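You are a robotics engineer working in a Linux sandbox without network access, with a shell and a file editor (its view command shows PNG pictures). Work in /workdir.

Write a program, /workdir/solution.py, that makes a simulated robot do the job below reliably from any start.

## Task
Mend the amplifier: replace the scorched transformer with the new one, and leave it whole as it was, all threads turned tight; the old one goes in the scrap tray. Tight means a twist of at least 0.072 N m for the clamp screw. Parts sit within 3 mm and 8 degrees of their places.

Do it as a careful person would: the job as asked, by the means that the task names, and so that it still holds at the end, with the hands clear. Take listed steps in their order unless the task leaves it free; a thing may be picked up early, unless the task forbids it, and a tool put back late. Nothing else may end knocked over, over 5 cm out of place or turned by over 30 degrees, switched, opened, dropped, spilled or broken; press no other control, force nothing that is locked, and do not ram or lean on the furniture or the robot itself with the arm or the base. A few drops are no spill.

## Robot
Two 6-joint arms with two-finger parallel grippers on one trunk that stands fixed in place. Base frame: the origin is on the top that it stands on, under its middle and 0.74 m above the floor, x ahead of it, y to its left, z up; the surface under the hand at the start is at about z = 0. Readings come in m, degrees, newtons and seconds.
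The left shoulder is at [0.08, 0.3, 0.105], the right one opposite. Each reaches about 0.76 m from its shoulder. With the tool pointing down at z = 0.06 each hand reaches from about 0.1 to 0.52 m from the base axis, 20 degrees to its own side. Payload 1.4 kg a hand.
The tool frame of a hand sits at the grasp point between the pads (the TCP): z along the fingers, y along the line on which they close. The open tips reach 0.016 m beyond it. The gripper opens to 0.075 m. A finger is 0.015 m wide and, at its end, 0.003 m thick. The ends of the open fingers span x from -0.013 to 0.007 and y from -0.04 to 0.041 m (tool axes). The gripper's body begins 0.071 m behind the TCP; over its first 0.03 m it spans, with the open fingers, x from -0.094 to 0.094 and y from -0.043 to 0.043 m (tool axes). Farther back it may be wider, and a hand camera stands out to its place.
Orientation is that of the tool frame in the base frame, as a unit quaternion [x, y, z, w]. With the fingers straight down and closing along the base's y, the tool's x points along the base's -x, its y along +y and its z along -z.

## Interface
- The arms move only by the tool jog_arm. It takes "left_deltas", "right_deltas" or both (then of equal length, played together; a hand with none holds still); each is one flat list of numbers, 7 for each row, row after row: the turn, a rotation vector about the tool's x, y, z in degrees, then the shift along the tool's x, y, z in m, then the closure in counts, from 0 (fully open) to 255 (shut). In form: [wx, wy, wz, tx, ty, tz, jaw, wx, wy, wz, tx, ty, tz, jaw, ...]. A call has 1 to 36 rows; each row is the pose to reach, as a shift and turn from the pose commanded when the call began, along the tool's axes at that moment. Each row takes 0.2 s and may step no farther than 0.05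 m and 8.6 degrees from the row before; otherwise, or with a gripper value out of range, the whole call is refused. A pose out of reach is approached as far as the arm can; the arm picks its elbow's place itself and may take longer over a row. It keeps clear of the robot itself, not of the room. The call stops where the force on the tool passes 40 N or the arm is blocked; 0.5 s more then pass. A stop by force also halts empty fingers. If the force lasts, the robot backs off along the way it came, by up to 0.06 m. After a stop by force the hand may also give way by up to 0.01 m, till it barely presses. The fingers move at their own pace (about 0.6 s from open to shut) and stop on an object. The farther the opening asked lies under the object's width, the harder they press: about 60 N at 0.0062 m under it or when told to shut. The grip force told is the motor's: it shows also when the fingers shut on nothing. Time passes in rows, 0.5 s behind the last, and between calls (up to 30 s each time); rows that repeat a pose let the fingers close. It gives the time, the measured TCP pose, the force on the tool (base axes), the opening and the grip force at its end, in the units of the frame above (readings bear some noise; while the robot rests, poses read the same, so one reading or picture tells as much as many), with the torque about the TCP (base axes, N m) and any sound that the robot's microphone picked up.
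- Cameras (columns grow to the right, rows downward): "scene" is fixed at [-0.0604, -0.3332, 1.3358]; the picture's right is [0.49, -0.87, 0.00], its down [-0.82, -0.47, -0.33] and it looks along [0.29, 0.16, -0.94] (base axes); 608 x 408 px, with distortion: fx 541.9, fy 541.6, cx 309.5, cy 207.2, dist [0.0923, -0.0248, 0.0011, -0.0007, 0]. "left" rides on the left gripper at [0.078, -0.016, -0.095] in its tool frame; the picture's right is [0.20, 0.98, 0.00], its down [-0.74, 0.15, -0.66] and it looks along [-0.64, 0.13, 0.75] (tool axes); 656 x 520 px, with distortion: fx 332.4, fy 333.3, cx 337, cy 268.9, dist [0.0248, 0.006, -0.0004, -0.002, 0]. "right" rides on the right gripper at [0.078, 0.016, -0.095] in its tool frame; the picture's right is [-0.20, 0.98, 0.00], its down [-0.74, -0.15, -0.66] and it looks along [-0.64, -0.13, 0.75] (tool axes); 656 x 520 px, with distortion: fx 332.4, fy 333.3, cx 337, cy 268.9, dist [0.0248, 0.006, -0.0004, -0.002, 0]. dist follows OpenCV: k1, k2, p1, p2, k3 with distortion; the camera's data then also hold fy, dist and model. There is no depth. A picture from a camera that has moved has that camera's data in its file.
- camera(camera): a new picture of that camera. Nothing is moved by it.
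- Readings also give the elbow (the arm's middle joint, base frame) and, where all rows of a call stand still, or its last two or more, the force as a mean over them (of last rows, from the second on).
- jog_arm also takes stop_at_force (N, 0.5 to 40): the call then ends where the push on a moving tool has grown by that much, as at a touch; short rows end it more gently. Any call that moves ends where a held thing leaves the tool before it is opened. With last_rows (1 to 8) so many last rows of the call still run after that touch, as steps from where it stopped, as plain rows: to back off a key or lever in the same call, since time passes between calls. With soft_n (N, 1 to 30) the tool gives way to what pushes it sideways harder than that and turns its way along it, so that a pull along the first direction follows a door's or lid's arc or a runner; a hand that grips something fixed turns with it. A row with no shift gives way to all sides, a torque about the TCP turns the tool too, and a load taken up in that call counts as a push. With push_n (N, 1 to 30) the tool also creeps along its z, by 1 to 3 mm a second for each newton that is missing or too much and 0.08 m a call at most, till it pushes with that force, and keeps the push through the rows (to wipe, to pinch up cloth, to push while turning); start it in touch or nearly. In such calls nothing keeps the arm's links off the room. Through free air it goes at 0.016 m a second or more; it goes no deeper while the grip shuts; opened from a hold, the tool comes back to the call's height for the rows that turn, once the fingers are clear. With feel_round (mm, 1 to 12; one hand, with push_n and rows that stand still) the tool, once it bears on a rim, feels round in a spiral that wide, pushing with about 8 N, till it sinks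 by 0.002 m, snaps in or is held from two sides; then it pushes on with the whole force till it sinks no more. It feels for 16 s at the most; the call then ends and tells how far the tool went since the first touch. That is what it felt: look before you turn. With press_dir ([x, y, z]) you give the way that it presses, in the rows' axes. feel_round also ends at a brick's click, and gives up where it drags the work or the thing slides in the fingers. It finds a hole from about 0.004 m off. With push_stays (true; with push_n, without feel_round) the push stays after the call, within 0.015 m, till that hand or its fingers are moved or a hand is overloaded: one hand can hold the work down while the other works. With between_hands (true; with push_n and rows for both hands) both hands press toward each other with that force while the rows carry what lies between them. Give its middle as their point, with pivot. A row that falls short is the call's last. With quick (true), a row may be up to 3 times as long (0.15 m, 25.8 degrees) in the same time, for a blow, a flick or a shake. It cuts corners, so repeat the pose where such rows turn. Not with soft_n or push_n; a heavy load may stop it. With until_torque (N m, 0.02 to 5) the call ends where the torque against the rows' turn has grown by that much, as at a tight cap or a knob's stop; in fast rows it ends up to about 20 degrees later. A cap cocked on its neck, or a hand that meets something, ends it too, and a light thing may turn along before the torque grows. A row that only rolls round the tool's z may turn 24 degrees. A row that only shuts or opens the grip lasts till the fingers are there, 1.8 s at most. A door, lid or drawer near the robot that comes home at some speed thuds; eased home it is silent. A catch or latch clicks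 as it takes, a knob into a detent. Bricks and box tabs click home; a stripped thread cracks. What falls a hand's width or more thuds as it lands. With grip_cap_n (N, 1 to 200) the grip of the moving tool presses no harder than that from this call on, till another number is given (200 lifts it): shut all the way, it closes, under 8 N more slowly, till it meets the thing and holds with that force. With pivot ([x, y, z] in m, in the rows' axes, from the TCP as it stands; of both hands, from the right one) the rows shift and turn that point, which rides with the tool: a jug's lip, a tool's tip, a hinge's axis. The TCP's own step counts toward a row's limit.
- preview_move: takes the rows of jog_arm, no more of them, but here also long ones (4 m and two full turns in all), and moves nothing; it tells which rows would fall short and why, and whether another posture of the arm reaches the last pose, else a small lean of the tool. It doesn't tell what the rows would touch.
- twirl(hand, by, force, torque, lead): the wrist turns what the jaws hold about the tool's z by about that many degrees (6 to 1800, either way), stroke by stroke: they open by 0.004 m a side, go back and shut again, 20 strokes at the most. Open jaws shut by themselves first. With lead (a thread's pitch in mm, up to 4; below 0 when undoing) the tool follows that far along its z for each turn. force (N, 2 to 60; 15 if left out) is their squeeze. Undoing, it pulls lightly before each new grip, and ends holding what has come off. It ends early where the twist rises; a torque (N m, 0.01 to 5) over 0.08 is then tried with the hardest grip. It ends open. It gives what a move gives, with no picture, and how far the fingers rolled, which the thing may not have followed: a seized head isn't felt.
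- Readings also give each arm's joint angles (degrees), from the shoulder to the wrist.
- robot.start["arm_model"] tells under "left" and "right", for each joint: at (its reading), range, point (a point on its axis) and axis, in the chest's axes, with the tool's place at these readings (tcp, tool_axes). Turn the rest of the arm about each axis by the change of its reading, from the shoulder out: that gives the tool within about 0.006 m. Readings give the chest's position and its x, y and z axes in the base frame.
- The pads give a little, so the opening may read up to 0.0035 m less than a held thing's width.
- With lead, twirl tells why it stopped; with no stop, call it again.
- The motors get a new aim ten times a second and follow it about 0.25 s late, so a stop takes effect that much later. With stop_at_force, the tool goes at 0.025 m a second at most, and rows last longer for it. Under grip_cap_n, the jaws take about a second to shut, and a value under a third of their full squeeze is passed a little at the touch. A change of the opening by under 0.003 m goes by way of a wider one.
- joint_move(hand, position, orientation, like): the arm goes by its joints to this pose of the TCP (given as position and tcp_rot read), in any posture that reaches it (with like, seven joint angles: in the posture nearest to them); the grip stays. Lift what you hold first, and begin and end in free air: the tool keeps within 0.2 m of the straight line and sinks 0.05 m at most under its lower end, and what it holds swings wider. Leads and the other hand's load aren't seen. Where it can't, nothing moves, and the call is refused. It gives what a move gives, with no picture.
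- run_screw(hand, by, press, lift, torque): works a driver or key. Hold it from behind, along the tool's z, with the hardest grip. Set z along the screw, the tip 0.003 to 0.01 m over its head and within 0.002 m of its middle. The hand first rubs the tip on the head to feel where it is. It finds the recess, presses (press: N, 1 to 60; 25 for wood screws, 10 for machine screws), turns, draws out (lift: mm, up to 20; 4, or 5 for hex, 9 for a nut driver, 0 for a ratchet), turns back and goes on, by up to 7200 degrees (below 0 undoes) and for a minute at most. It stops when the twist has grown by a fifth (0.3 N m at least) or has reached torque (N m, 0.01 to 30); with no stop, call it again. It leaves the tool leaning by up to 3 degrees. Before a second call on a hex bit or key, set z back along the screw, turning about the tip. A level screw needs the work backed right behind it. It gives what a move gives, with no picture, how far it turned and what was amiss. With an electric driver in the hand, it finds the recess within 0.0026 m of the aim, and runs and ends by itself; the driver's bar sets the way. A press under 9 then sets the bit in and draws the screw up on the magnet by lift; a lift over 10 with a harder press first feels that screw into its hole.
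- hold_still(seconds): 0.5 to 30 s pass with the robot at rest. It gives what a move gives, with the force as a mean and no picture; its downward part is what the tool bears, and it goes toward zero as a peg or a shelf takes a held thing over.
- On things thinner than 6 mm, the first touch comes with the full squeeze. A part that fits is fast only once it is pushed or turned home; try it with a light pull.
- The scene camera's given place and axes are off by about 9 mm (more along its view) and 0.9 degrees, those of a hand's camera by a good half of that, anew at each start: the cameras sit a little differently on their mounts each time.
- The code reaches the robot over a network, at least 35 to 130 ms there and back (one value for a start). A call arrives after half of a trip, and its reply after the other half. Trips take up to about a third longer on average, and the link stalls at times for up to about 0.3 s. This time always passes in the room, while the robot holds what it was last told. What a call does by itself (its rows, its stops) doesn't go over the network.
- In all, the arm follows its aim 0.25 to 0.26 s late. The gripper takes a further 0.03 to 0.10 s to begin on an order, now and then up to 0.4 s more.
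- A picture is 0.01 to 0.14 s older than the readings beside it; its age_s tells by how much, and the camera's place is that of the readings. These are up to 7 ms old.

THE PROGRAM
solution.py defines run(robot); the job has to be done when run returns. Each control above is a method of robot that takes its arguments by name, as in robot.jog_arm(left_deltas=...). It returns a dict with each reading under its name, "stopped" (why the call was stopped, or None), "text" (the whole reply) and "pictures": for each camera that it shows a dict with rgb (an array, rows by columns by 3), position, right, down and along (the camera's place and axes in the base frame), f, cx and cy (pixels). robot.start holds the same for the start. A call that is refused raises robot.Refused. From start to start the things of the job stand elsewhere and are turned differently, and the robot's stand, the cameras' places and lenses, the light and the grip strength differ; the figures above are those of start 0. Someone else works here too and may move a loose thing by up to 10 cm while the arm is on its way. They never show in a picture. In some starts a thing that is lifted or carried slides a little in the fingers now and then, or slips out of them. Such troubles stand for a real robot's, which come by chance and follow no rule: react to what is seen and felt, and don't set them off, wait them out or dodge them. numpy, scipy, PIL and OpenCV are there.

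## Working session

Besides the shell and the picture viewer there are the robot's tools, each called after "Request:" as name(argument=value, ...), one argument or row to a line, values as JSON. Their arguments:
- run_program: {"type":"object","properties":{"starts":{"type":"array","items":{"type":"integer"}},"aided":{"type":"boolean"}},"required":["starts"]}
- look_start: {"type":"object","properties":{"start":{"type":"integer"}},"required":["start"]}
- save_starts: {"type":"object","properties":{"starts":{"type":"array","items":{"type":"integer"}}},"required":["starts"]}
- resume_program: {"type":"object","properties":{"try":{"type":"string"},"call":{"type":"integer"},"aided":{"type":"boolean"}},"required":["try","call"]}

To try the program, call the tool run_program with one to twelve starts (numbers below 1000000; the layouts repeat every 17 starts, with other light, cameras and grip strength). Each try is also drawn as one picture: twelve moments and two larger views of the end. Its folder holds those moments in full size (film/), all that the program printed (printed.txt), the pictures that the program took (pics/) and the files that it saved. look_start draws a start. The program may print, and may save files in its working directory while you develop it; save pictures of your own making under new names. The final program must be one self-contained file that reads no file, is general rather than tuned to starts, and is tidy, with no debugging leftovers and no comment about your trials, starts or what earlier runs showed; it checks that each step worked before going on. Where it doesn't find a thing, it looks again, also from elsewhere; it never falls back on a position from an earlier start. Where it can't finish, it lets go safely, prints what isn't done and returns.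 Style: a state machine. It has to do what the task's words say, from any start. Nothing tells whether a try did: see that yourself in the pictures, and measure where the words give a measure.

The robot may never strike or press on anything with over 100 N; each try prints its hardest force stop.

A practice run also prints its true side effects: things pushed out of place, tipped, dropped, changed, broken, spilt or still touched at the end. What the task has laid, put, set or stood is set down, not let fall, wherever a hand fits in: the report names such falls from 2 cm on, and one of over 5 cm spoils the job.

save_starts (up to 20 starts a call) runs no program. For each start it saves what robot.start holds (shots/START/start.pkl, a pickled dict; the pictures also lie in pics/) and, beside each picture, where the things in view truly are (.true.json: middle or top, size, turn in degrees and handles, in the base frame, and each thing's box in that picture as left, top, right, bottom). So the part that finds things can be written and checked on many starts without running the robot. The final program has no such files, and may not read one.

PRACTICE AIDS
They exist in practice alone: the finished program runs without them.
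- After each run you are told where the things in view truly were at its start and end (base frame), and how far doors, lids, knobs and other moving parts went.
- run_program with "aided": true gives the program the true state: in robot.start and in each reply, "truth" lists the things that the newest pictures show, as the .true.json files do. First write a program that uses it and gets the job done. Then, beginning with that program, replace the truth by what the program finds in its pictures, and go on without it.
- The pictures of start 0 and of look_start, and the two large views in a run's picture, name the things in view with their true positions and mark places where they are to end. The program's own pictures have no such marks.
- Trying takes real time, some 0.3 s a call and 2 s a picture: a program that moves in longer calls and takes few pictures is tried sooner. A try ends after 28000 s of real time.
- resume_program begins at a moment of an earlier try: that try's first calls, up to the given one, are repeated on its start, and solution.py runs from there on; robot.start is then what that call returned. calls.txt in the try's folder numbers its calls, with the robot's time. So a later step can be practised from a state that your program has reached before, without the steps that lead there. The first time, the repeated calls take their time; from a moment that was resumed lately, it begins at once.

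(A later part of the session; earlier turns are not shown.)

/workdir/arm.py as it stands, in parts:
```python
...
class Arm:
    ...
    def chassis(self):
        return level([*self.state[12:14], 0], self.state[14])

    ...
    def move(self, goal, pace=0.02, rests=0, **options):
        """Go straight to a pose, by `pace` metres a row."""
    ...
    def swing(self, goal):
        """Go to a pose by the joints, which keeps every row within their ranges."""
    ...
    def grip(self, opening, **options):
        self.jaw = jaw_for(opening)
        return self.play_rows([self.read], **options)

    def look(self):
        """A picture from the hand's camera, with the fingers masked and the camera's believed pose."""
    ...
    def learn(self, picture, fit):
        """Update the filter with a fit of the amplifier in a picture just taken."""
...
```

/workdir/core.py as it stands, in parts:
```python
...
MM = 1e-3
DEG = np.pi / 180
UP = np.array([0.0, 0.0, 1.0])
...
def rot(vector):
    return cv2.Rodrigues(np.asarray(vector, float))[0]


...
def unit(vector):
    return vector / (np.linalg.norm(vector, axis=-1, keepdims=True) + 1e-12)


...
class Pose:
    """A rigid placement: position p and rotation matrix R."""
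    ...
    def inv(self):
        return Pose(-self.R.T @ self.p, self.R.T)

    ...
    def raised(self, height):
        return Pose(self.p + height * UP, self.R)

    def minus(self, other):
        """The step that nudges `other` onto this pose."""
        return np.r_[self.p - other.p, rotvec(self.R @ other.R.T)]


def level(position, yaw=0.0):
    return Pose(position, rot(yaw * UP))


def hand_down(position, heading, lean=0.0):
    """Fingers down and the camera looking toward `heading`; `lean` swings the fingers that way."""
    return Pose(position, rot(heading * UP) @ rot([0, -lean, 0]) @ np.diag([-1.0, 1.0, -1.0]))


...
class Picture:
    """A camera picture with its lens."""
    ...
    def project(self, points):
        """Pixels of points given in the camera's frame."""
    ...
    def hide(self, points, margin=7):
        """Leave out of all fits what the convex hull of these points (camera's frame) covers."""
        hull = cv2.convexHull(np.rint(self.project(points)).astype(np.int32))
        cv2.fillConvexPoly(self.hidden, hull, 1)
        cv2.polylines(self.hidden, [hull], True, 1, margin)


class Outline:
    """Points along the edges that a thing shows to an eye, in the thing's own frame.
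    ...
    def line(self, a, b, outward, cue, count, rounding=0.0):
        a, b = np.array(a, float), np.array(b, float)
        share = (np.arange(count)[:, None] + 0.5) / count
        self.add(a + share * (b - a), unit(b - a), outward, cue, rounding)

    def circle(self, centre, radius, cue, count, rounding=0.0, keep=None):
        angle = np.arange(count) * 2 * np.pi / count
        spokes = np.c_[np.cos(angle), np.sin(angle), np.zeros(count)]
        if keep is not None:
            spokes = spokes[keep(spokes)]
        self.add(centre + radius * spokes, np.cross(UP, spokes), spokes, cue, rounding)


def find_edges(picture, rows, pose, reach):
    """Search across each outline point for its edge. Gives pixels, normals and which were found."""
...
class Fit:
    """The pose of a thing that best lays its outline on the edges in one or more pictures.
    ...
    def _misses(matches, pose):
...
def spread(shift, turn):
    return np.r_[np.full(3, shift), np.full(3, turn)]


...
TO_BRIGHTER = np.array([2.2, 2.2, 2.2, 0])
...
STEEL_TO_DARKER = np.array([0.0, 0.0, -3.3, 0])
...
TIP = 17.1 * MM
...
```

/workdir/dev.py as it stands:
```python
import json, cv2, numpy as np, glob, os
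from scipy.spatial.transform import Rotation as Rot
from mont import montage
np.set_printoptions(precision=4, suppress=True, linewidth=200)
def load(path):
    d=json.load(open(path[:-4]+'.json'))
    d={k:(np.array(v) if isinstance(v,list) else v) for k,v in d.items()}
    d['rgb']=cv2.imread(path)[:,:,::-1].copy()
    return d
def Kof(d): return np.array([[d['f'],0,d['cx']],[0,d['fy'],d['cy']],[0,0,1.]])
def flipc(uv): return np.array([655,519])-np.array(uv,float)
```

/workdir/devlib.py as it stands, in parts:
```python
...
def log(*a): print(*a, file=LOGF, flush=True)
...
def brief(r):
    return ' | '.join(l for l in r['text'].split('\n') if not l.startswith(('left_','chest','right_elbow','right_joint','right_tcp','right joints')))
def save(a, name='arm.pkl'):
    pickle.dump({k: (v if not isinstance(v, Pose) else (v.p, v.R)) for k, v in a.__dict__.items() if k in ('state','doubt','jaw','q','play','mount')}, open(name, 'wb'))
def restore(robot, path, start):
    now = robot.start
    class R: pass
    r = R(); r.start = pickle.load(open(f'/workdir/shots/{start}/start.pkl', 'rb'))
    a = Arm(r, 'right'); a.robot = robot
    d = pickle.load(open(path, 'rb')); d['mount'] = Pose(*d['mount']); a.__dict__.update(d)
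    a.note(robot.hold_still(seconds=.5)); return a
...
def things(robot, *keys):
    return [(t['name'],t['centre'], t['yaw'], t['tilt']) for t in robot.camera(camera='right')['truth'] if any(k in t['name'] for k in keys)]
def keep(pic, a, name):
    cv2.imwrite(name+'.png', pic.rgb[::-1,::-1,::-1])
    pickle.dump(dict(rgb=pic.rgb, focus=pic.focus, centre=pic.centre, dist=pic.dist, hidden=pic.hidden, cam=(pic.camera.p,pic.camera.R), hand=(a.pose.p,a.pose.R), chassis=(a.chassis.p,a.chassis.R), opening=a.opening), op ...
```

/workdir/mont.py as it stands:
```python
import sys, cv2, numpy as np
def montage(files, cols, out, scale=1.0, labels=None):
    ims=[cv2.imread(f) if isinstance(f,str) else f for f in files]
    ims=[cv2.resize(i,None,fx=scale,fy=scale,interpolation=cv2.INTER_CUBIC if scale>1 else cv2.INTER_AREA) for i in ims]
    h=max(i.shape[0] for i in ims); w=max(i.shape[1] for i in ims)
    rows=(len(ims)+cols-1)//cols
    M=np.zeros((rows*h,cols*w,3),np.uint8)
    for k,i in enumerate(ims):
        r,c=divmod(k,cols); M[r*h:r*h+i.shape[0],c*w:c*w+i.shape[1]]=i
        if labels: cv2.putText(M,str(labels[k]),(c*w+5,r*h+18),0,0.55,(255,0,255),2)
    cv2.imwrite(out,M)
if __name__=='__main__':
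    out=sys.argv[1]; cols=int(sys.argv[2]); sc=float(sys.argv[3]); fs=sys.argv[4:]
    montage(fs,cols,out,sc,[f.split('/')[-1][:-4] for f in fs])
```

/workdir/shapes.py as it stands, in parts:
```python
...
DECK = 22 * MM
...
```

View /workdir/view/a.png

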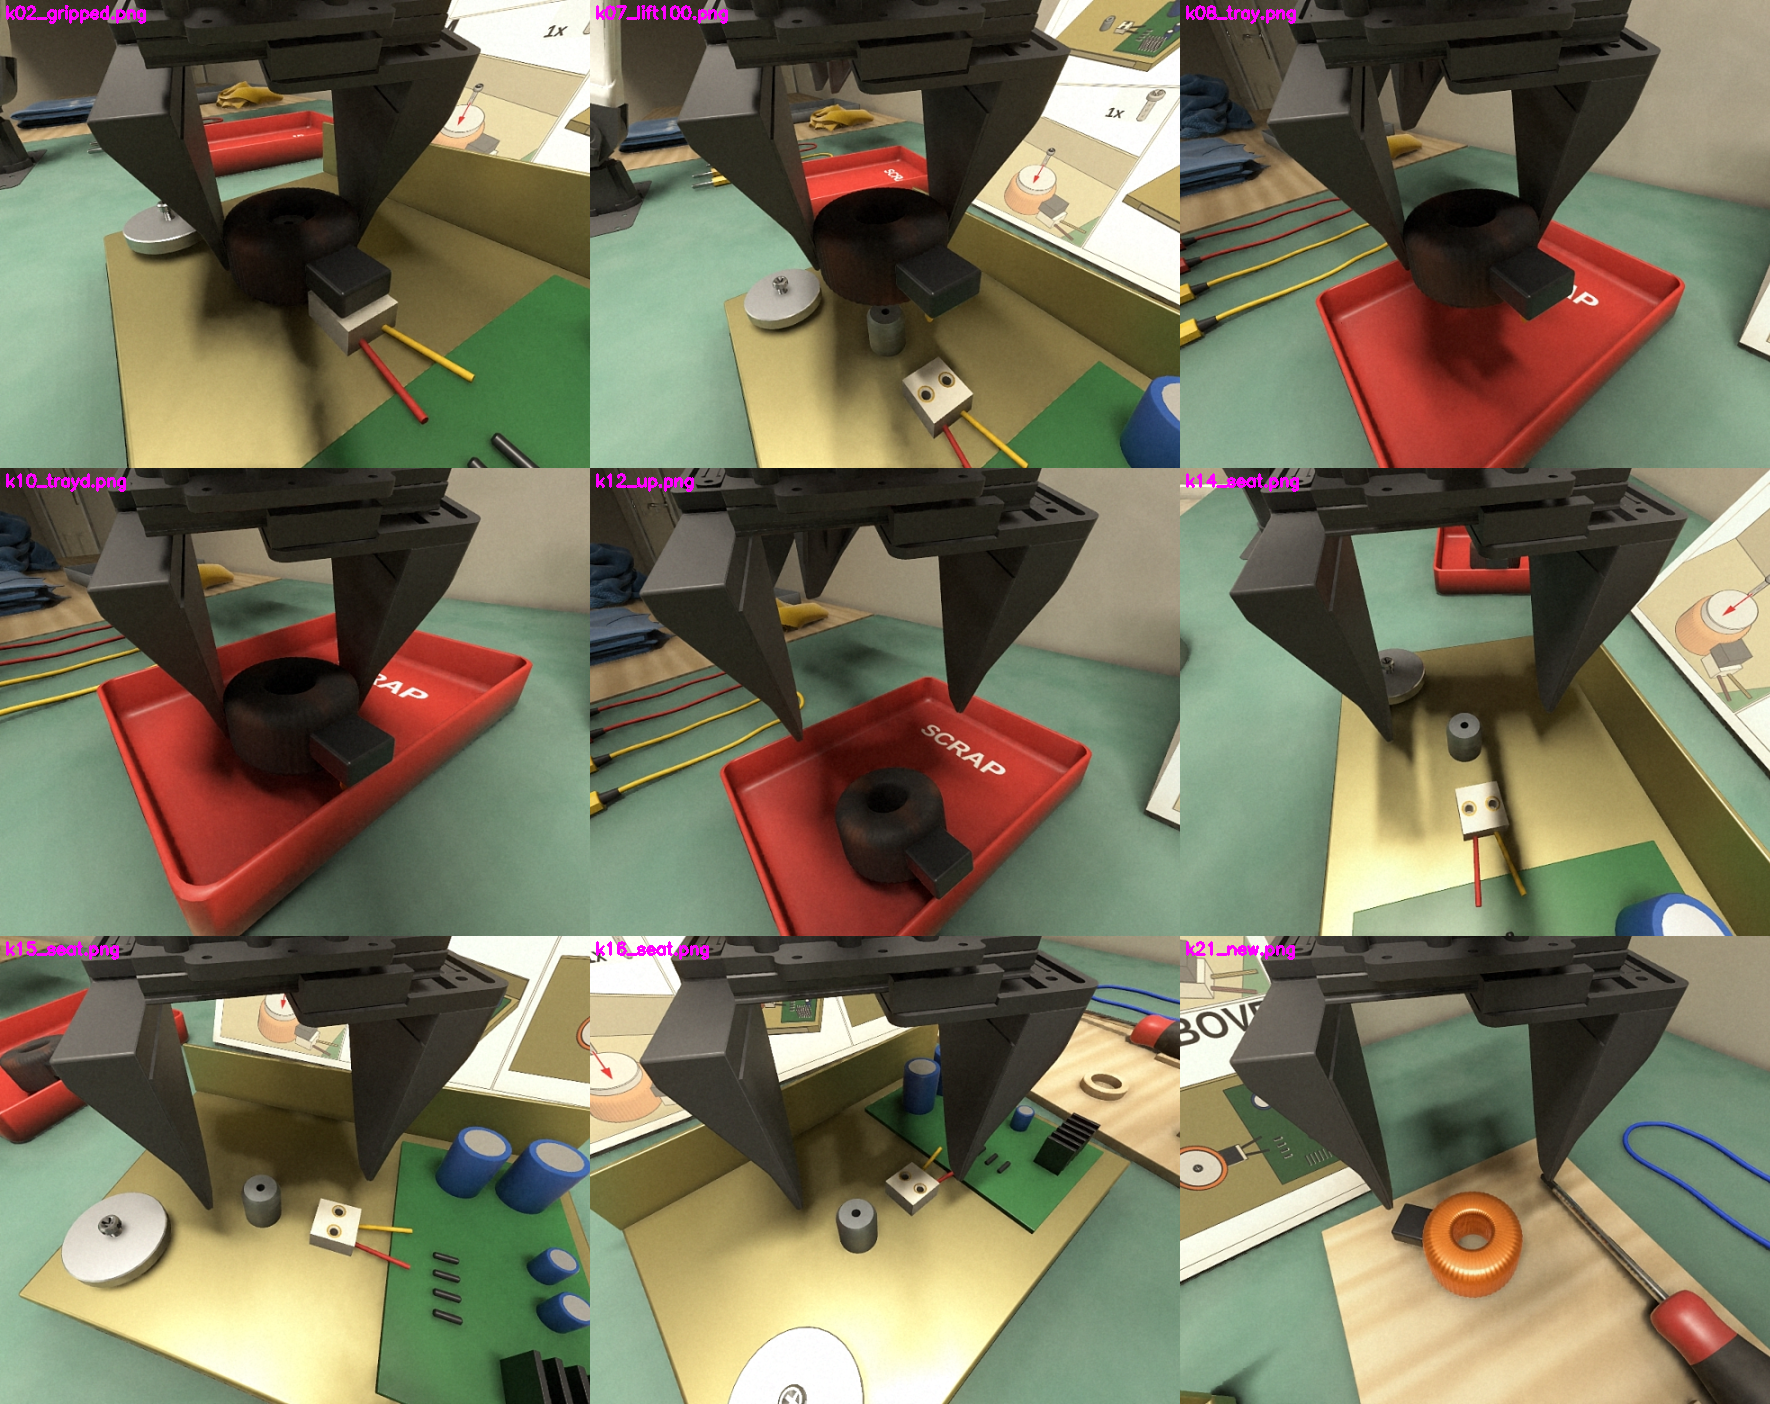

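```bash
cd /workdir && python3 -c "
from dev import *
fs=sorted(glob.glob('runs/010_start11/k*.png'))
fs=[fs[i] for i in (21,22,23,24,25,26)]
ims=[cv2.imread(f)[215:415,215:435].copy() for f in fs]
montage(ims,3,'view/a.png',2.6,[os.path.basename(f) for f in fs])"
```

```text
(no output)
```

View /workdir/view/a.png

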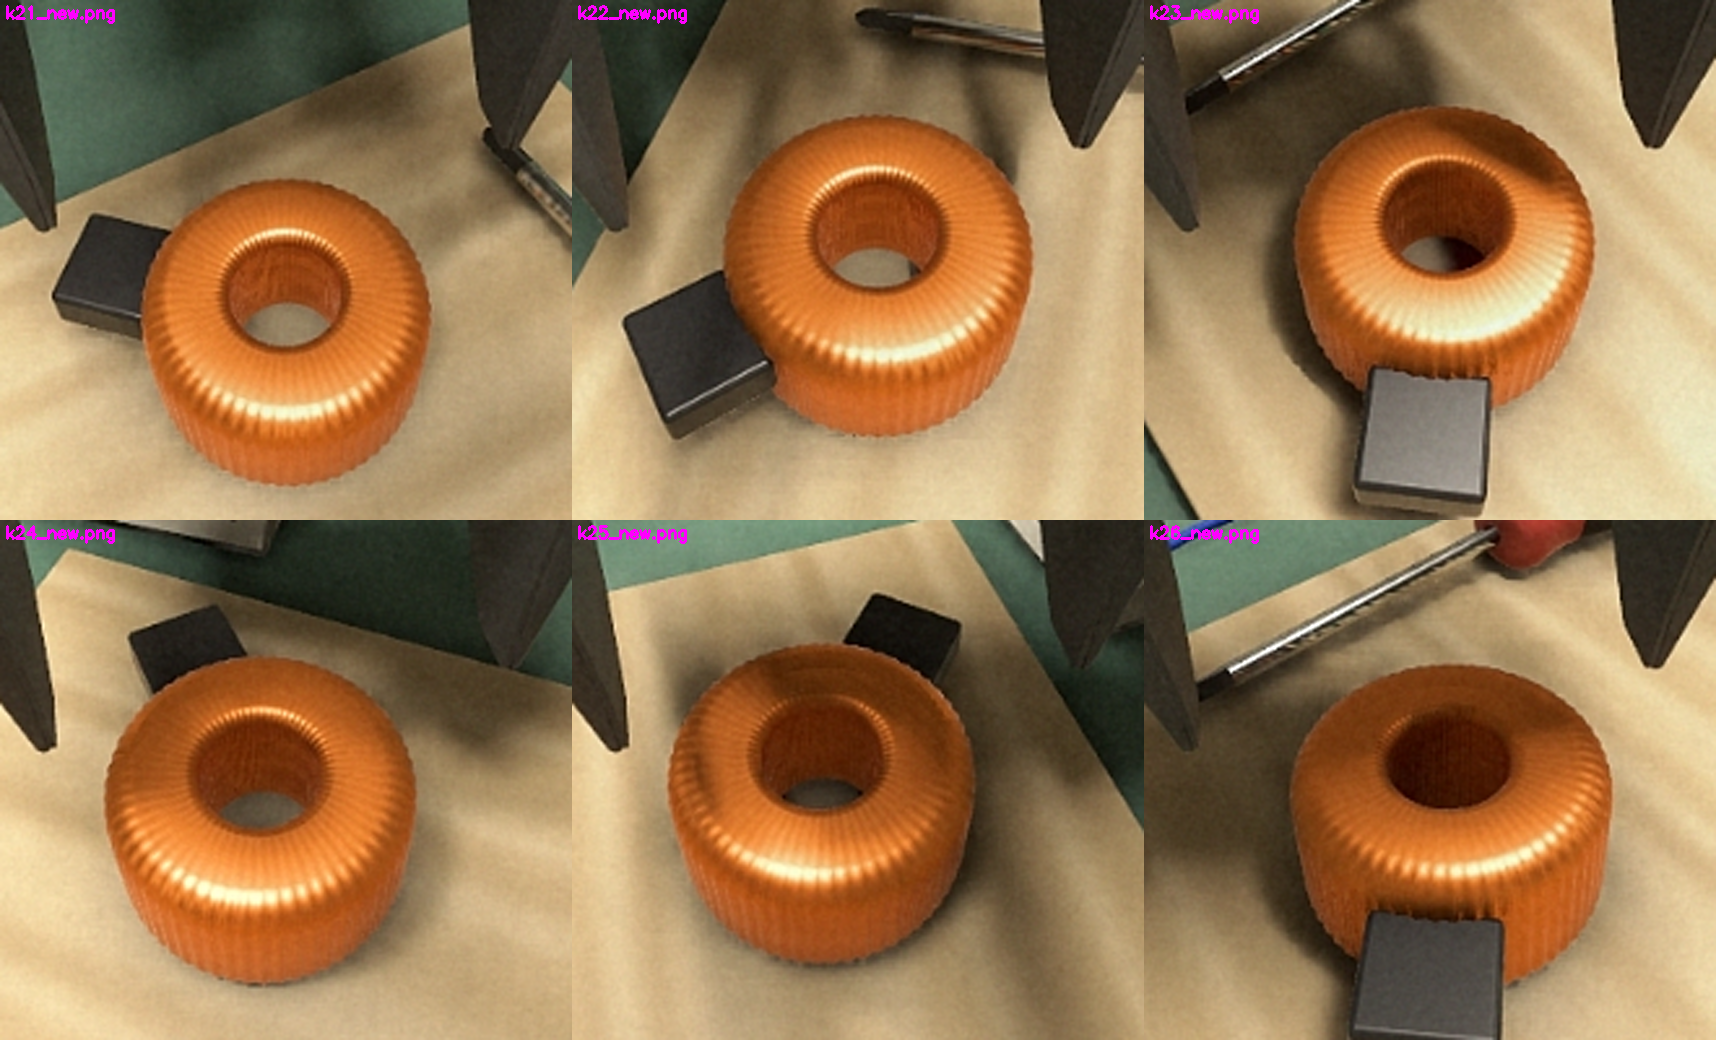

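```bash
cd /workdir && cat > dv.py <<'EOF'
import pickle, glob, os, sys
exec(open('/workdir/core.py').read()); exec(open('/workdir/shapes.py').read())
from mont import montage
np.set_printoptions(precision=2, suppress=True, linewidth=200)
SC = np.array([1e3]*3+[57.296]*3)
def kload(f):
    d=pickle.load(open(f,'rb')); p=Picture.__new__(Picture)
    p.rgb=d['rgb'] if 'rgb' in d else cv2.imread(f[:-4]+'.png')[::-1,::-1,::-1].copy()
    p.smooth=cv2.GaussianBlur(p.rgb.astype(np.float32),(0,0),.8); p.size=np.array(p.rgb.shape[1::-1])
    p.focus,p.centre,p.dist,p.hidden=d['focus'],d['centre'],d['dist'],d['hidden']; p.camera=Pose(*d['cam']); p.hand=Pose(*d['hand']); p.chassis=Pose(*d['chassis']); p.opening=d['opening']; p.name=os.path.basename(f)[:-4]
    return p
def draw(pic,items,s=2.,box=None):
    im=(255*(pic.rgb[:,:,::-1]/255.)**.75).astype(np.uint8)
    im=cv2.resize(im,None,fx=s,fy=s,interpolation=cv2.INTER_CUBIC)
    cs,_=cv2.findContours(pic.hidden,cv2.RETR_LIST,1); cv2.drawContours(im,[(c*s).astype(int) for c in cs],-1,(0,255,255),1)
    for shp,pose in items:
        pose=pic.camera.inv@pose
        rows=shp(pose.inv.p).rows; hit,n,ok,seen=find_edges(pic,rows,pose,3)
        uv=pic.project(pose(rows[:,:3])); ok&=np.linalg.norm(hit-uv,axis=1)<1.2
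        for p,o,z in zip(uv,ok,seen):
            if z: cv2.circle(im,tuple(int(round(v*16)) for v in (p+.5)*s-.5),20,(255,0,255) if o else (255,255,0),-1,cv2.LINE_AA,4)
    im=im[::-1,::-1]
    if box: im=im[int(box[1]*s):int(box[3]*s),int(box[0]*s):int(box[2]*s)]
    return im.copy()
def dims_ba(pics,poses,make,G,free,free_pose=True,it=6,reach=(5,4,3,3,3,3),prior=3.):
    G=dict(G); poses=list(poses)
    for k in range(it):
        sh=make(G)
        if free_pose: poses=[Fit([(p,p.camera)],sh,q,spread(.02,20*DEG),(reach[k],3)).pose for p,q in zip(pics,poses)]
        A=np.eye(len(free))/prior**2; b=np.zeros(len(free)); tot=[]
        for p,q in zip(pics,poses):
            rel=p.camera.inv@q; eye=rel.inv.p; rows=sh(eye).rows
            hit,n,ok,seen=find_edges(p,rows,rel,reach[k])
            if ok.sum()<8: continue
            m,Jp=Fit._misses([(p,p.camera.inv,rows[ok,:3],hit[ok],n[ok])],q); w=1/(1+(m/1.)**2)**2
            Jd=[]
            for f in free:
                r2=make({**G,f:G[f]+1e-5})(eye).rows
                Jd.append((Fit._misses([(p,p.camera.inv,r2[ok,:3],hit[ok],n[ok])],q)[0]-m)*1e5 if len(r2)==len(rows) else 0*m)
            Jd=np.array(Jd).T
            if free_pose:
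                P=Jp@np.linalg.solve(Jp.T@(Jp*w[:,None])+np.eye(6),(Jp*w[:,None]).T); Jd=Jd-P@Jd; m=m-P@m
            A+=Jd.T@(Jd*w[:,None]); b+=Jd.T@(w*m); tot+=list(m)
        d=-np.linalg.solve(A,b)
        for f,v in zip(free,d): G[f]+=v
        print(k,len(tot),'med',np.median(np.abs(tot)).round(3))
    print({f:(round(G[f],2),round(s,2)) for f,s in zip(free,np.sqrt(np.diag(np.linalg.inv(A))))})
    return G,poses
EOF
cat > r2.py <<'EOF'
from dv import *
FROM_ORANGE=np.array([-5.,5,0,1]); FROM_PLUG=np.array([3.,3,0,0]); TO_DARKER=-TO_BRIGHTER
def make(G):
    def shape(eye):
        o=Outline(eye/MM); e=o.eye
        R=G['R']
        def side(r,z):
            return lambda s: ((r*s+z*UP-e)*s).sum(1)*np.sign(e[2]-z)
        t,b=G['rt'],G['rb']
        o.circle([0,0,G['H']-t],R-t,FROM_ORANGE,72,t,lambda s: side(R,G['H']-t)(s)>0)
        o.circle([0,0,b],R-b,FROM_ORANGE,72,b,lambda s: side(R,b)(s)<0)
        for sg in (-1,1):
            a=np.arctan2(e[1],e[0])+sg*np.arccos(min(1,R/np.hypot(*e[:2]))); s=np.array([np.cos(a),np.sin(a),0])
            o.line(R*s+b*UP,R*s+(G['H']-t)*UP,s,FROM_ORANGE,6)
        n=len(o.rows)
        c=G['pc']; lo=np.array([26,-G['pw']+c,G['pz0']+c]); hi=np.array([G['px']-c,G['pw']-c,G['pz1']-c])
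        faces=[(i,s) for i in range(3) for s in (-1,1) if (i,s)!=(0,-1)]
        vis=lambda i,s: s*(e[i]-(hi if s>0 else lo)[i])>0
        for i,s in faces:
            for j,u in faces:
                if i<j and vis(i,s)!=vis(j,u):
                    a,bb=lo.copy(),hi.copy(); out=np.zeros(3)
                    for k,v in ((i,s),(j,u)): a[k]=bb[k]=(hi if v>0 else lo)[k]; out[k]=v
                    o.line(a,bb,out,FROM_PLUG,12 if j==2 else 4,c)
        P=o.rows[:,:3]; path=P[:,None]+unit(e-P)[:,None]*np.arange(0,70,1.5)[:,None]
        inplug=((path>lo-3)&(path<hi+3)).all(2).any(1)
        rr=np.hypot(path[...,0],path[...,1])
        inring=(np.hypot(np.maximum(rr-22,0),np.maximum(np.abs(path[...,2]-15)-8,0))<8.5).any(1)
        o.rows=o.rows[np.where(np.arange(len(P))<n,~inplug,~inring)]
        o.rows[:,:3]*=MM
        return o
    return shape
if __name__=='__main__':
    pics=[kload(f) for f in sorted(glob.glob('runs/010_start11/k*new.pkl'))]
    G=dict(R=29,H=30,rt=7,rb=7,pc=1.2,pw=10,px=48,pz0=14,pz1=24)
    g=level([.3738,-.4182,.009],41*DEG)
    poses=[Fit([(p,p.camera)],make(G),g,spread(.02,3*DEG),(25,15,8,5,3)).pose for p in pics]
    for q in poses: print(q.minus(g)*SC)
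    G,poses=dims_ba(pics,poses,make,G,['rt','rb','pw','px','pz0','pz1','H'])
    for p,q in zip(pics,poses):
        f=Fit([(p,p.camera)],make(G),q,spread(.02,20*DEG),(3,3))
        print(q.minus(g)*SC,f.hits,f.shown,np.sqrt(np.diag(np.linalg.inv(f.information)))*SC)
    montage([draw(p,[(make(G),q)],2.6,(215,215,435,415)) for p,q in zip(pics[1:],poses[1:])],3,'view/a.png')
EOF
python3 r2.py
```

```text
[-5.7   0.1  -0.25 -2.57  0.62  1.94]
[-6.02  0.27 -0.26 -2.85  1.84  1.65]
[-6.24  0.19 -0.83 -0.92  1.05  0.5 ]
[-5.73  1.07 -0.42 -1.    1.32 -3.57]
[-5.68 -0.1   0.44 -2.63  2.1   0.63]
[-6.1  -0.09  1.   -1.75  2.42  2.1 ]
[-4.72  0.56 -0.19 -2.46  1.81 -3.9 ]
0 739 med 0.256
1 743 med 0.107
2 745 med 0.094
3 740 med 0.098
4 747 med 0.097
5 751 med 0.093
{'rt': (np.float64(6.34), np.float64(1.09)), 'rb': (np.float64(8.11), np.float64(1.59)), 'pw': (np.float64(10.72), np.float64(0.11)), 'px': (np.float64(48.09), np.float64(0.2)), 'pz0': (np.float64(13.3), np.float64(1.43)), 'pz1': (np.float64(24.76), np.float64(1.38)), 'H': (np.float64(32.39), np.float64(1.53))}
[-4.91  0.03 -3.34 -1.77 -0.36 -0.16] 119 119 [0.46 0.36 0.4  1.36 1.71 0.39]
[-5.09  0.28 -3.36 -2.03 -0.2  -0.04] 119 119 [0.38 0.32 0.33 1.24 1.47 0.35]
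[-6.12  0.1  -3.96  0.36  0.67  0.62] 107 107 [0.28 0.42 0.32 1.27 0.92 0.54]
[-6.25  0.5  -3.6  -2.44  2.45 -3.4 ] 78 114 [0.4  0.36 0.33 1.3  1.36 0.37]
[-4.67  0.38 -2.89 -1.24 -0.25 -0.05] 115 116 [0.26 0.2  0.31 0.63 0.76 0.3 ]
[-5.2   0.65 -2.21 -0.91  0.01  1.05] 110 116 [0.2  0.3  0.33 0.91 0.65 0.31]
[-5.12  0.05 -3.35 -1.67  1.12 -3.34] 78 109 [0.32 0.34 0.31 0.87 0.83 0.29]
```

View /workdir/view/a.png

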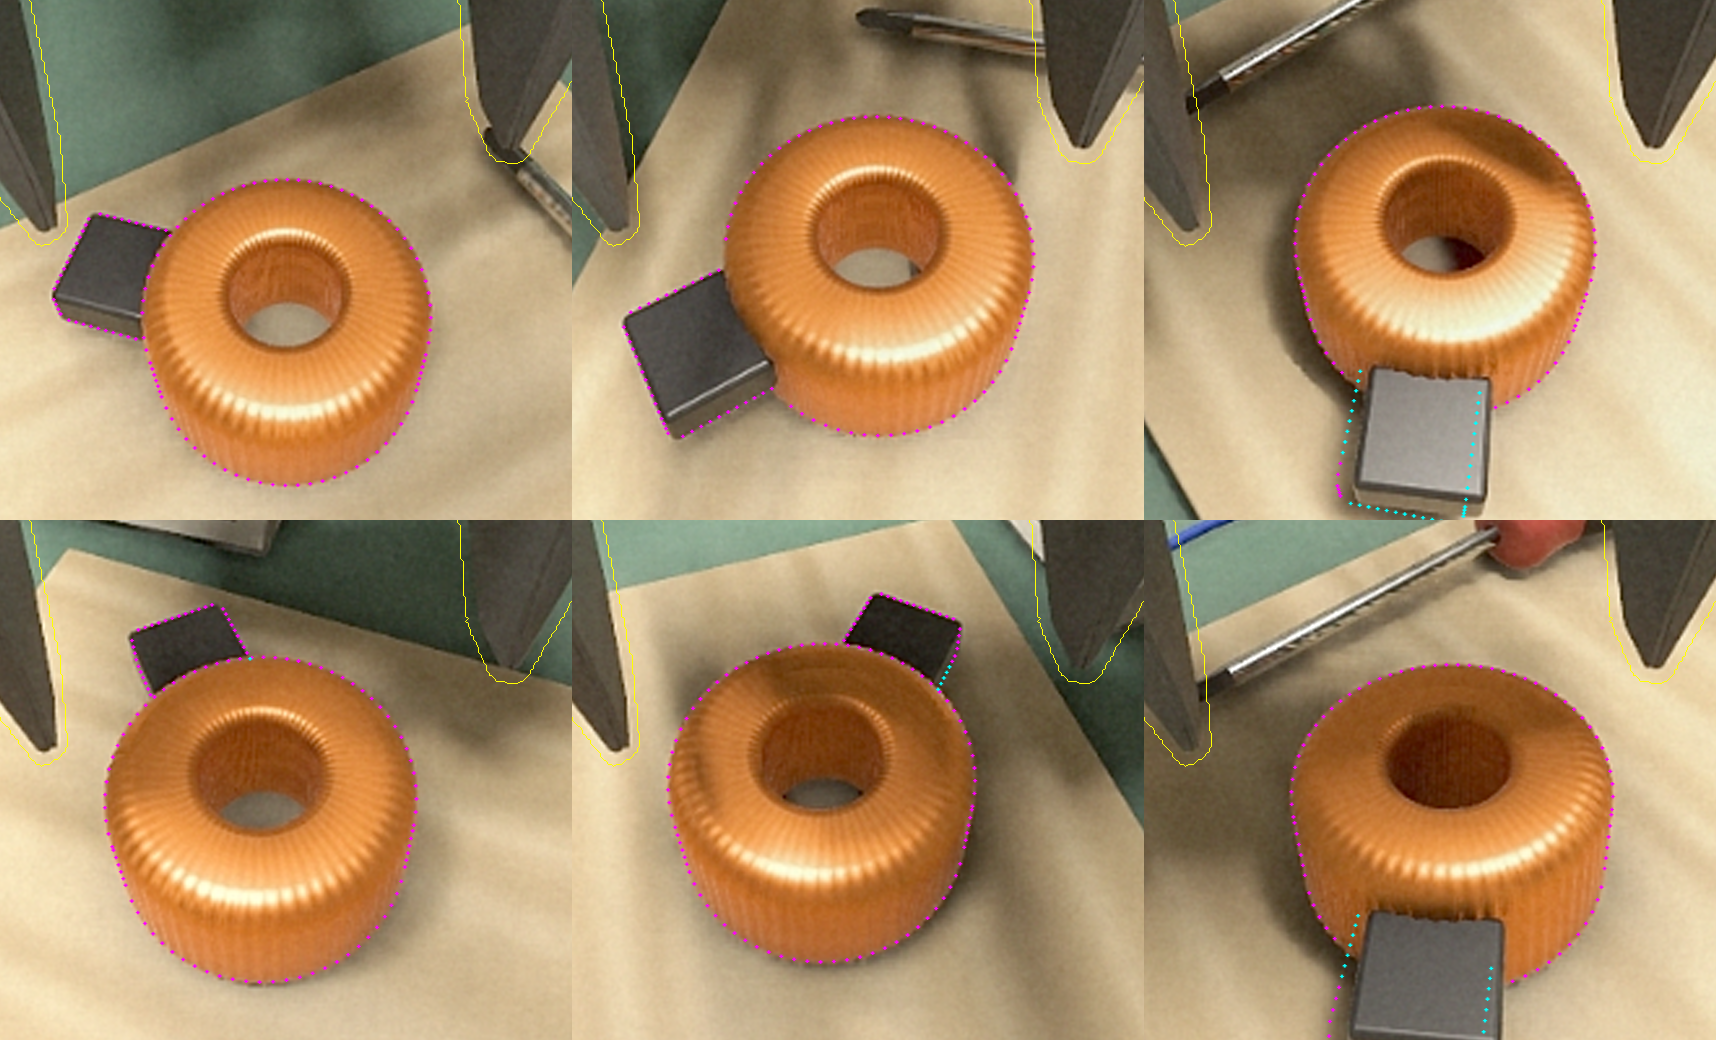

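```bash
cd /workdir && cat > r3.py <<'EOF'
from r2 import *
pics=[kload(f) for f in sorted(glob.glob('runs/010_start11/k*new.pkl'))]
G=dict(R=29,H=30,rt=7,rb=7,pc=1.2,pw=10.7,px=48,pz0=14,pz1=24)
g=level([.3680,-.4182,.009],41*DEG)
poses=[Fit([(p,p.camera)],make(G),g,spread(.02,3*DEG),(8,5,3)).pose for p in pics]
G,poses=dims_ba(pics,poses,make,G,['rt','rb','pw','px','pz0','pz1'])
for p,q in zip(pics,poses):
    f=Fit([(p,p.camera)],make(G),q,spread(.02,20*DEG),(3,3))
    print(q.minus(g)*SC,f.hits,f.shown)
ims=[draw(p,[(make(G),q)],2.6,(215,215,435,415)) for p,q in zip(pics[1:],poses[1:])]
pics=[kload(f) for f in sorted(glob.glob('runs/010_start11/k*seat.pkl'))]
poses=[Fit([(p,p.camera)],chassis_outline,p.chassis,spread(.02,3*DEG),(3,3)).pose for p in pics]
WH=np.array([0,0,-3.3,0])
def seat(G):
    def f(eye):
        o=Outline(eye/MM); e=o.eye
        x0,x1,w,z=G['x0'],G['x1'],G['w'],G['z']
        for a,b,out in (([x0,-w+1],[x0,w-1],[-1,0]),([x1,-w+1],[x1,w-1],[1,0]),([x0+1,-w],[x1-1,-w],[0,-1]),([x0+1,w],[x1-1,w],[0,1])):
            o.line([*a,z],[*b,z],[*out,0],WH,10)
        o.circle([0,0,G['pz']],G['hr'],TO_BRIGHTER,12)
        for s in (-1,1): o.circle([G['hx'],s*G['hy'],z],G['sr'],TO_BRIGHTER,12)
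        o.circle([0,0,G['pz']],G['pr'],TO_DARKER,24,keep=lambda s:s@e>30)
        for sg in (-1,1):
            a=np.arctan2(e[1],e[0])+sg*np.arccos(min(1,G['r']/np.hypot(*e[:2]))); s=np.array([np.cos(a),np.sin(a),0])
            o.line(G['r']*s+25*UP,G['r']*s+38*UP,s,np.array([3,3,0,0]),6)
        o.rows[:,:3]*=MM; return o
    return f
S=dict(x0=30.5,x1=50,w=11,z=35,pz=45,hr=2.5,hx=40,hy=5.5,sr=2.2,pr=8,r=9.5)
S,_=dims_ba(pics,poses,seat,S,list(S),False,reach=(7,5,4,3,3,3))
ims=[draw(p,[(seat(S),q)],2.6,(215,215,435,415)) for p,q in zip(pics[1:],poses[1:])]
montage(ims,3,'view/a.png')
EOF
python3 r3.py | sed 's/np.float64//g'
```

```text
0 767 med 0.258
1 757 med 0.144
2 759 med 0.115
3 760 med 0.107
4 760 med 0.106
5 761 med 0.103
{'rt': ((7.06), (0.93)), 'rb': ((4.78), (0.76)), 'pw': ((10.85), (0.08)), 'px': ((47.69), (0.2)), 'pz0': ((11.99), (0.91)), 'pz1': ((22.7), (0.81))}
[ 0.84  0.16 -0.44 -1.57 -0.16  0.71] 116 116
[ 0.67  0.4  -0.47 -1.93  0.06  0.74] 116 116
[-0.34 -0.3  -1.03 -2.09  0.98  0.39] 105 105
[ 0.31  1.18 -0.69  1.96 -2.41  0.53] 105 114
[ 0.98  0.39  0.06 -1.51  0.4   0.54] 108 113
[ 0.55  0.52  0.75 -1.69  0.23  0.51] 113 114
[ 0.8   0.23 -0.44 -1.38  1.    0.48] 90 109
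0 667 med 1.236
1 665 med 0.221
2 661 med 0.136
3 654 med 0.142
4 653 med 0.153
5 653 med 0.167
{'x0': ((29.99), (0.06)), 'x1': ((52.13), (0.06)), 'w': ((11.07), (0.05)), 'z': ((33.87), (0.07)), 'pz': ((45.51), (0.11)), 'hr': ((2.06), (0.06)), 'hx': ((40.8), (0.08)), 'hy': ((5.9), (0.08)), 'sr': ((1.82), (0.06)), 'pr': ((8.52), (0.08)), 'r': ((10.31), (0.06))}
```

View /workdir/view/a.png

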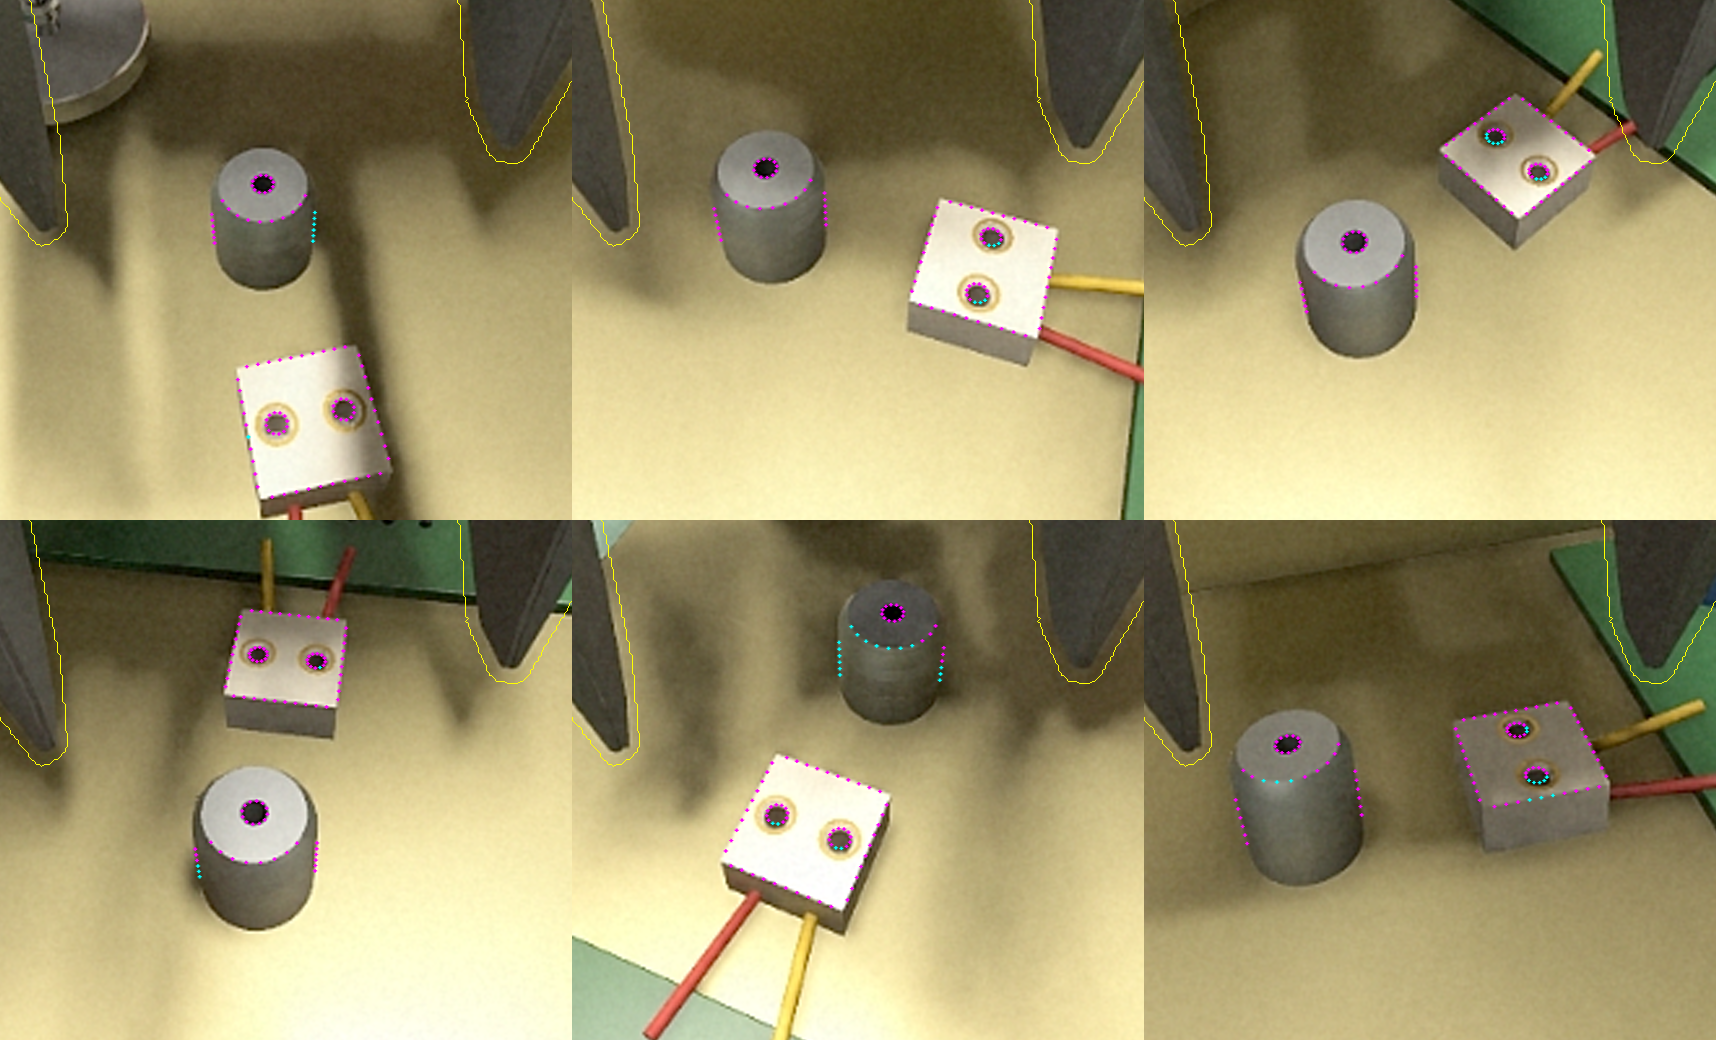

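```bash
cd /workdir && tail -1 runs/010_start11/calls.txt; cat >> shapes.py <<'EOF'


# A transformer's frame: origin in the middle of its underside, x toward its plug.
PLUG = np.array([[26, -9.7, 13.5], [46.6, 9.7, 21.8]])
FROM_ORANGE = np.array([-5.0, 5.0, 0.0, 1])
FROM_BLACK = np.array([3.0, 3.0, 0.0, 0])


def box_edges(low, high):
    """Each edge of a box: its ends and the normals of the two faces that meet there."""
    for along in range(3):
        for signs in ((-1, -1), (-1, 1), (1, -1), (1, 1)):
            normals = np.delete(np.eye(3), along, 0) * np.array(signs)[:, None]
            middle = (low + high) / 2 + normals.sum(0) * (high - low) / 2
            half = np.eye(3)[along] * (high - low) / 2
            yield middle - half, middle + half, normals


def transformer_outline(eye, cue=FROM_ORANGE):
    outline = Outline(eye / MM)
    eye = outline.eye
    for height, rounding, side in ((23, 7, 1), (5, 5, -1)):
        outline.circle([0, 0, height], 29 - rounding, cue, 72, rounding,
                       lambda spokes: side * (29 - spokes @ eye) * (eye[2] - height) > 0)
    for side in (-1, 1):
        spoke = rot(UP * side * np.arccos(min(1, 29 / np.hypot(*eye[:2])))) @ unit(eye * [1, 1, 0])
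        outline.line(29 * spoke + 5 * UP, 29 * spoke + 23 * UP, spoke, cue, 6)
    ring_rows = len(outline.rows)
    for a, b, normals in box_edges(*PLUG):
        if np.prod(normals @ (eye - a)) < 0:
            outline.line(a, b, normals.sum(0), FROM_BLACK, int(np.linalg.norm(b - a) / 1.7), 1.2)
    points = outline.rows[:, None, :3]
    sight = points + unit(eye - points) * np.arange(0, 70, 1.5)[:, None]
    in_plug = ((sight > PLUG[0] - 3) & (sight < PLUG[1] + 3)).all(2)
    in_ring = np.hypot(np.maximum(np.hypot(sight[..., 0], sight[..., 1]) - 22, 0),
                       np.maximum(np.abs(sight[..., 2] - 14) - 9, 0)) < 8.5
    outline.rows = outline.rows[~np.vstack([in_plug[:ring_rows], in_ring[ring_rows:]]).any(1)]
    outline.rows[:, :3] *= MM
    return outline


def disc_outline(eye):
    outline = Outline(eye)
    outline.circle([0, 0, 0], 23.67 * MM, STEEL_TO_DARKER, 60)
    return outline


def cylinder(radius, low, high):
    angles = np.arange(16) * np.pi / 8
    return MM * np.array([[radius * np.cos(a), radius * np.sin(a), z] for a in angles for z in (low, high)])
EOF
cat > exp.py <<'EOF'

def run(robot):
    a = restore(robot, '/workdir/runs/010_start11/arm.pkl', 11)
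    n = [0]
    def ring(guess, sp, tag, reaches=(8,5,3,3), learn=False):
        p = a.look()
        f = Fit([(p,p.camera)], transformer_outline, guess, sp, reaches)
        inh = a.pose.inv @ f.pose
        keep(p, a, f'k{n[0]:02d}_{tag}'); n[0] += 1
        if learn:
            p.hide((p.camera.inv @ f.pose)(cylinder(29,0,30)))
            fc = Fit([(p, p.camera)], chassis_outline, a.chassis, spread(.02, 3*DEG), (8,5,3,3))
            log(' sight', fc.hits, fc.shown, a.learn(p, fc)*SC)
        log(tag, f.hits, f.shown, 'inhand', inh.minus(G.inv)*SC, 'seat', (a.pose@inh).minus(seat())*SC, things(robot, 'new'))
        return inh
    seat = lambda: a.chassis.raised(DECK)
    G = hand_down([0,0,.009+TIP], 200*DEG)
    T = level([.3685,-.418,.009], 41*DEG)
    for h in (.045, .035, .0, .0):
        a.move(T.raised(h) @ G, rests=1)
        T = a.pose @ ring(T, spread(.01, 2*DEG), f'h{int(h*1e3)}')
    inh = a.pose.inv @ T
    log(brief(a.grip(0, grip_cap_n=40)))
    inh = ring(a.pose@inh, spread(.005, 2*DEG), 'gripped')
    a.move(a.pose.raised(.07), pace=.01)
    inh = ring(a.pose@inh, spread(.005, 2*DEG), 'lifted')
    a.swing(seat().raised(.06) @ inh.inv)
    inh = ring(a.pose@inh, spread(.005, 2*DEG), 'over', learn=True)
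    save(a, 'arm_over.pkl')
    for h in (32, 28, 28, 18, 12, 12, 6, 2, 0, -1, -1):
        log(brief(a.move(seat().raised(h*MM) @ inh.inv, pace=.003, rests=2)))
        inh = ring(a.pose@inh, spread(.005, 2*DEG), f's{h}', learn=True)
    log(brief(a.grip(.075)))
    ring(a.pose@inh, spread(.005, 2*DEG), 'open', learn=True)
    a.move(a.pose.raised(.04))
    ring(seat(), spread(.005, 2*DEG), 'up', learn=True)
    save(a)
EOF
sh mk
```

```text
401 368.5 s camera
```

Request:
resume_program(
  try="010_start11",
  call=401,
  aided=true,
)

```text
start 11: the program ran to its end; ended at 410 s after 61 calls; force stops 0; side effects: none; picture: runs/011_start11/film.png
truly, at the start (base frame, m): amplifier chassis middle [0.287, -0.157, 0.031], turned -86.0 degrees; new transformer middle [0.381, -0.412, 0.024], turned 41.0 degrees; clamp disc middle [0.276, -0.122, 0.053], turned -86.0 degrees; clamp screw middle [0.276, -0.122, 0.052], turned -86.0 degrees; scorched transformer middle [0.277, -0.132, 0.037], turned -86.0 degrees; scrap top [0.377, 0.147, 0.004], turned -97.0 degrees; yellow test lead middle [0.32, 0.32, 0.003]; leaflet middle [0.558, -0.181, 0.133], turned -90.0 degrees; scrap tray middle [0.377, 0.147, 0.015], turned -97.0 degrees; red test lead middle [0.319, 0.43, 0.003]; spares board middle [0.298, -0.424, 0.011], turned -94.0 degrees; yellow plug middle [0.196, 0.293, 0.007], turned -90.0 degrees; yellow plug middle [0.196, 0.347, 0.007], turned -90.0 degrees; cross screwdriver middle [0.293, -0.486, 0.024], turned -4.0 degrees; red plug middle [0.206, 0.457, 0.007], turned -90.0 degrees; blue test lead middle [0.319, -0.61, 0.003]
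truly, at the end (base frame, m): amplifier chassis middle [0.286, -0.157, 0.031], turned -86.0 degrees; new transformer middle [0.277, -0.132, 0.037], turned -86.0 degrees; clamp disc middle [0.231, -0.064, 0.029], turned -90.0 degrees; clamp screw middle [0.231, -0.065, 0.034], turned 110.0 degrees; scorched transformer middle [0.34, 0.113, 0.026], turned -102.0 degrees; scrap top [0.377, 0.146, 0.004], turned -97.0 degrees; yellow test lead middle [0.32, 0.32, 0.003]; scrap tray middle [0.377, 0.146, 0.015], turned -97.0 degrees; red test lead middle [0.319, 0.43, 0.003]; yellow plug middle [0.196, 0.293, 0.007], turned -90.0 degrees; yellow plug middle [0.196, 0.347, 0.007], turned -90.0 degrees; leaflet middle [0.558, -0.181, 0.133], turned -90.0 degrees; red plug middle [0.206, 0.457, 0.007], turned -90.0 degrees; spares board middle [0.298, -0.424, 0.011], turned -94.0 degrees; yellow polishing cloth middle [0.519, 0.61, 0.017], its own corners [[0.501, 0.616, 0.001], [0.475, 0.54, 0.001], [0.579, 0.601, 0.001], [0.61, 0.663, 0.001]], 22% lying open; cross screwdriver middle [0.293, -0.486, 0.024], turned -4.0 degrees
```

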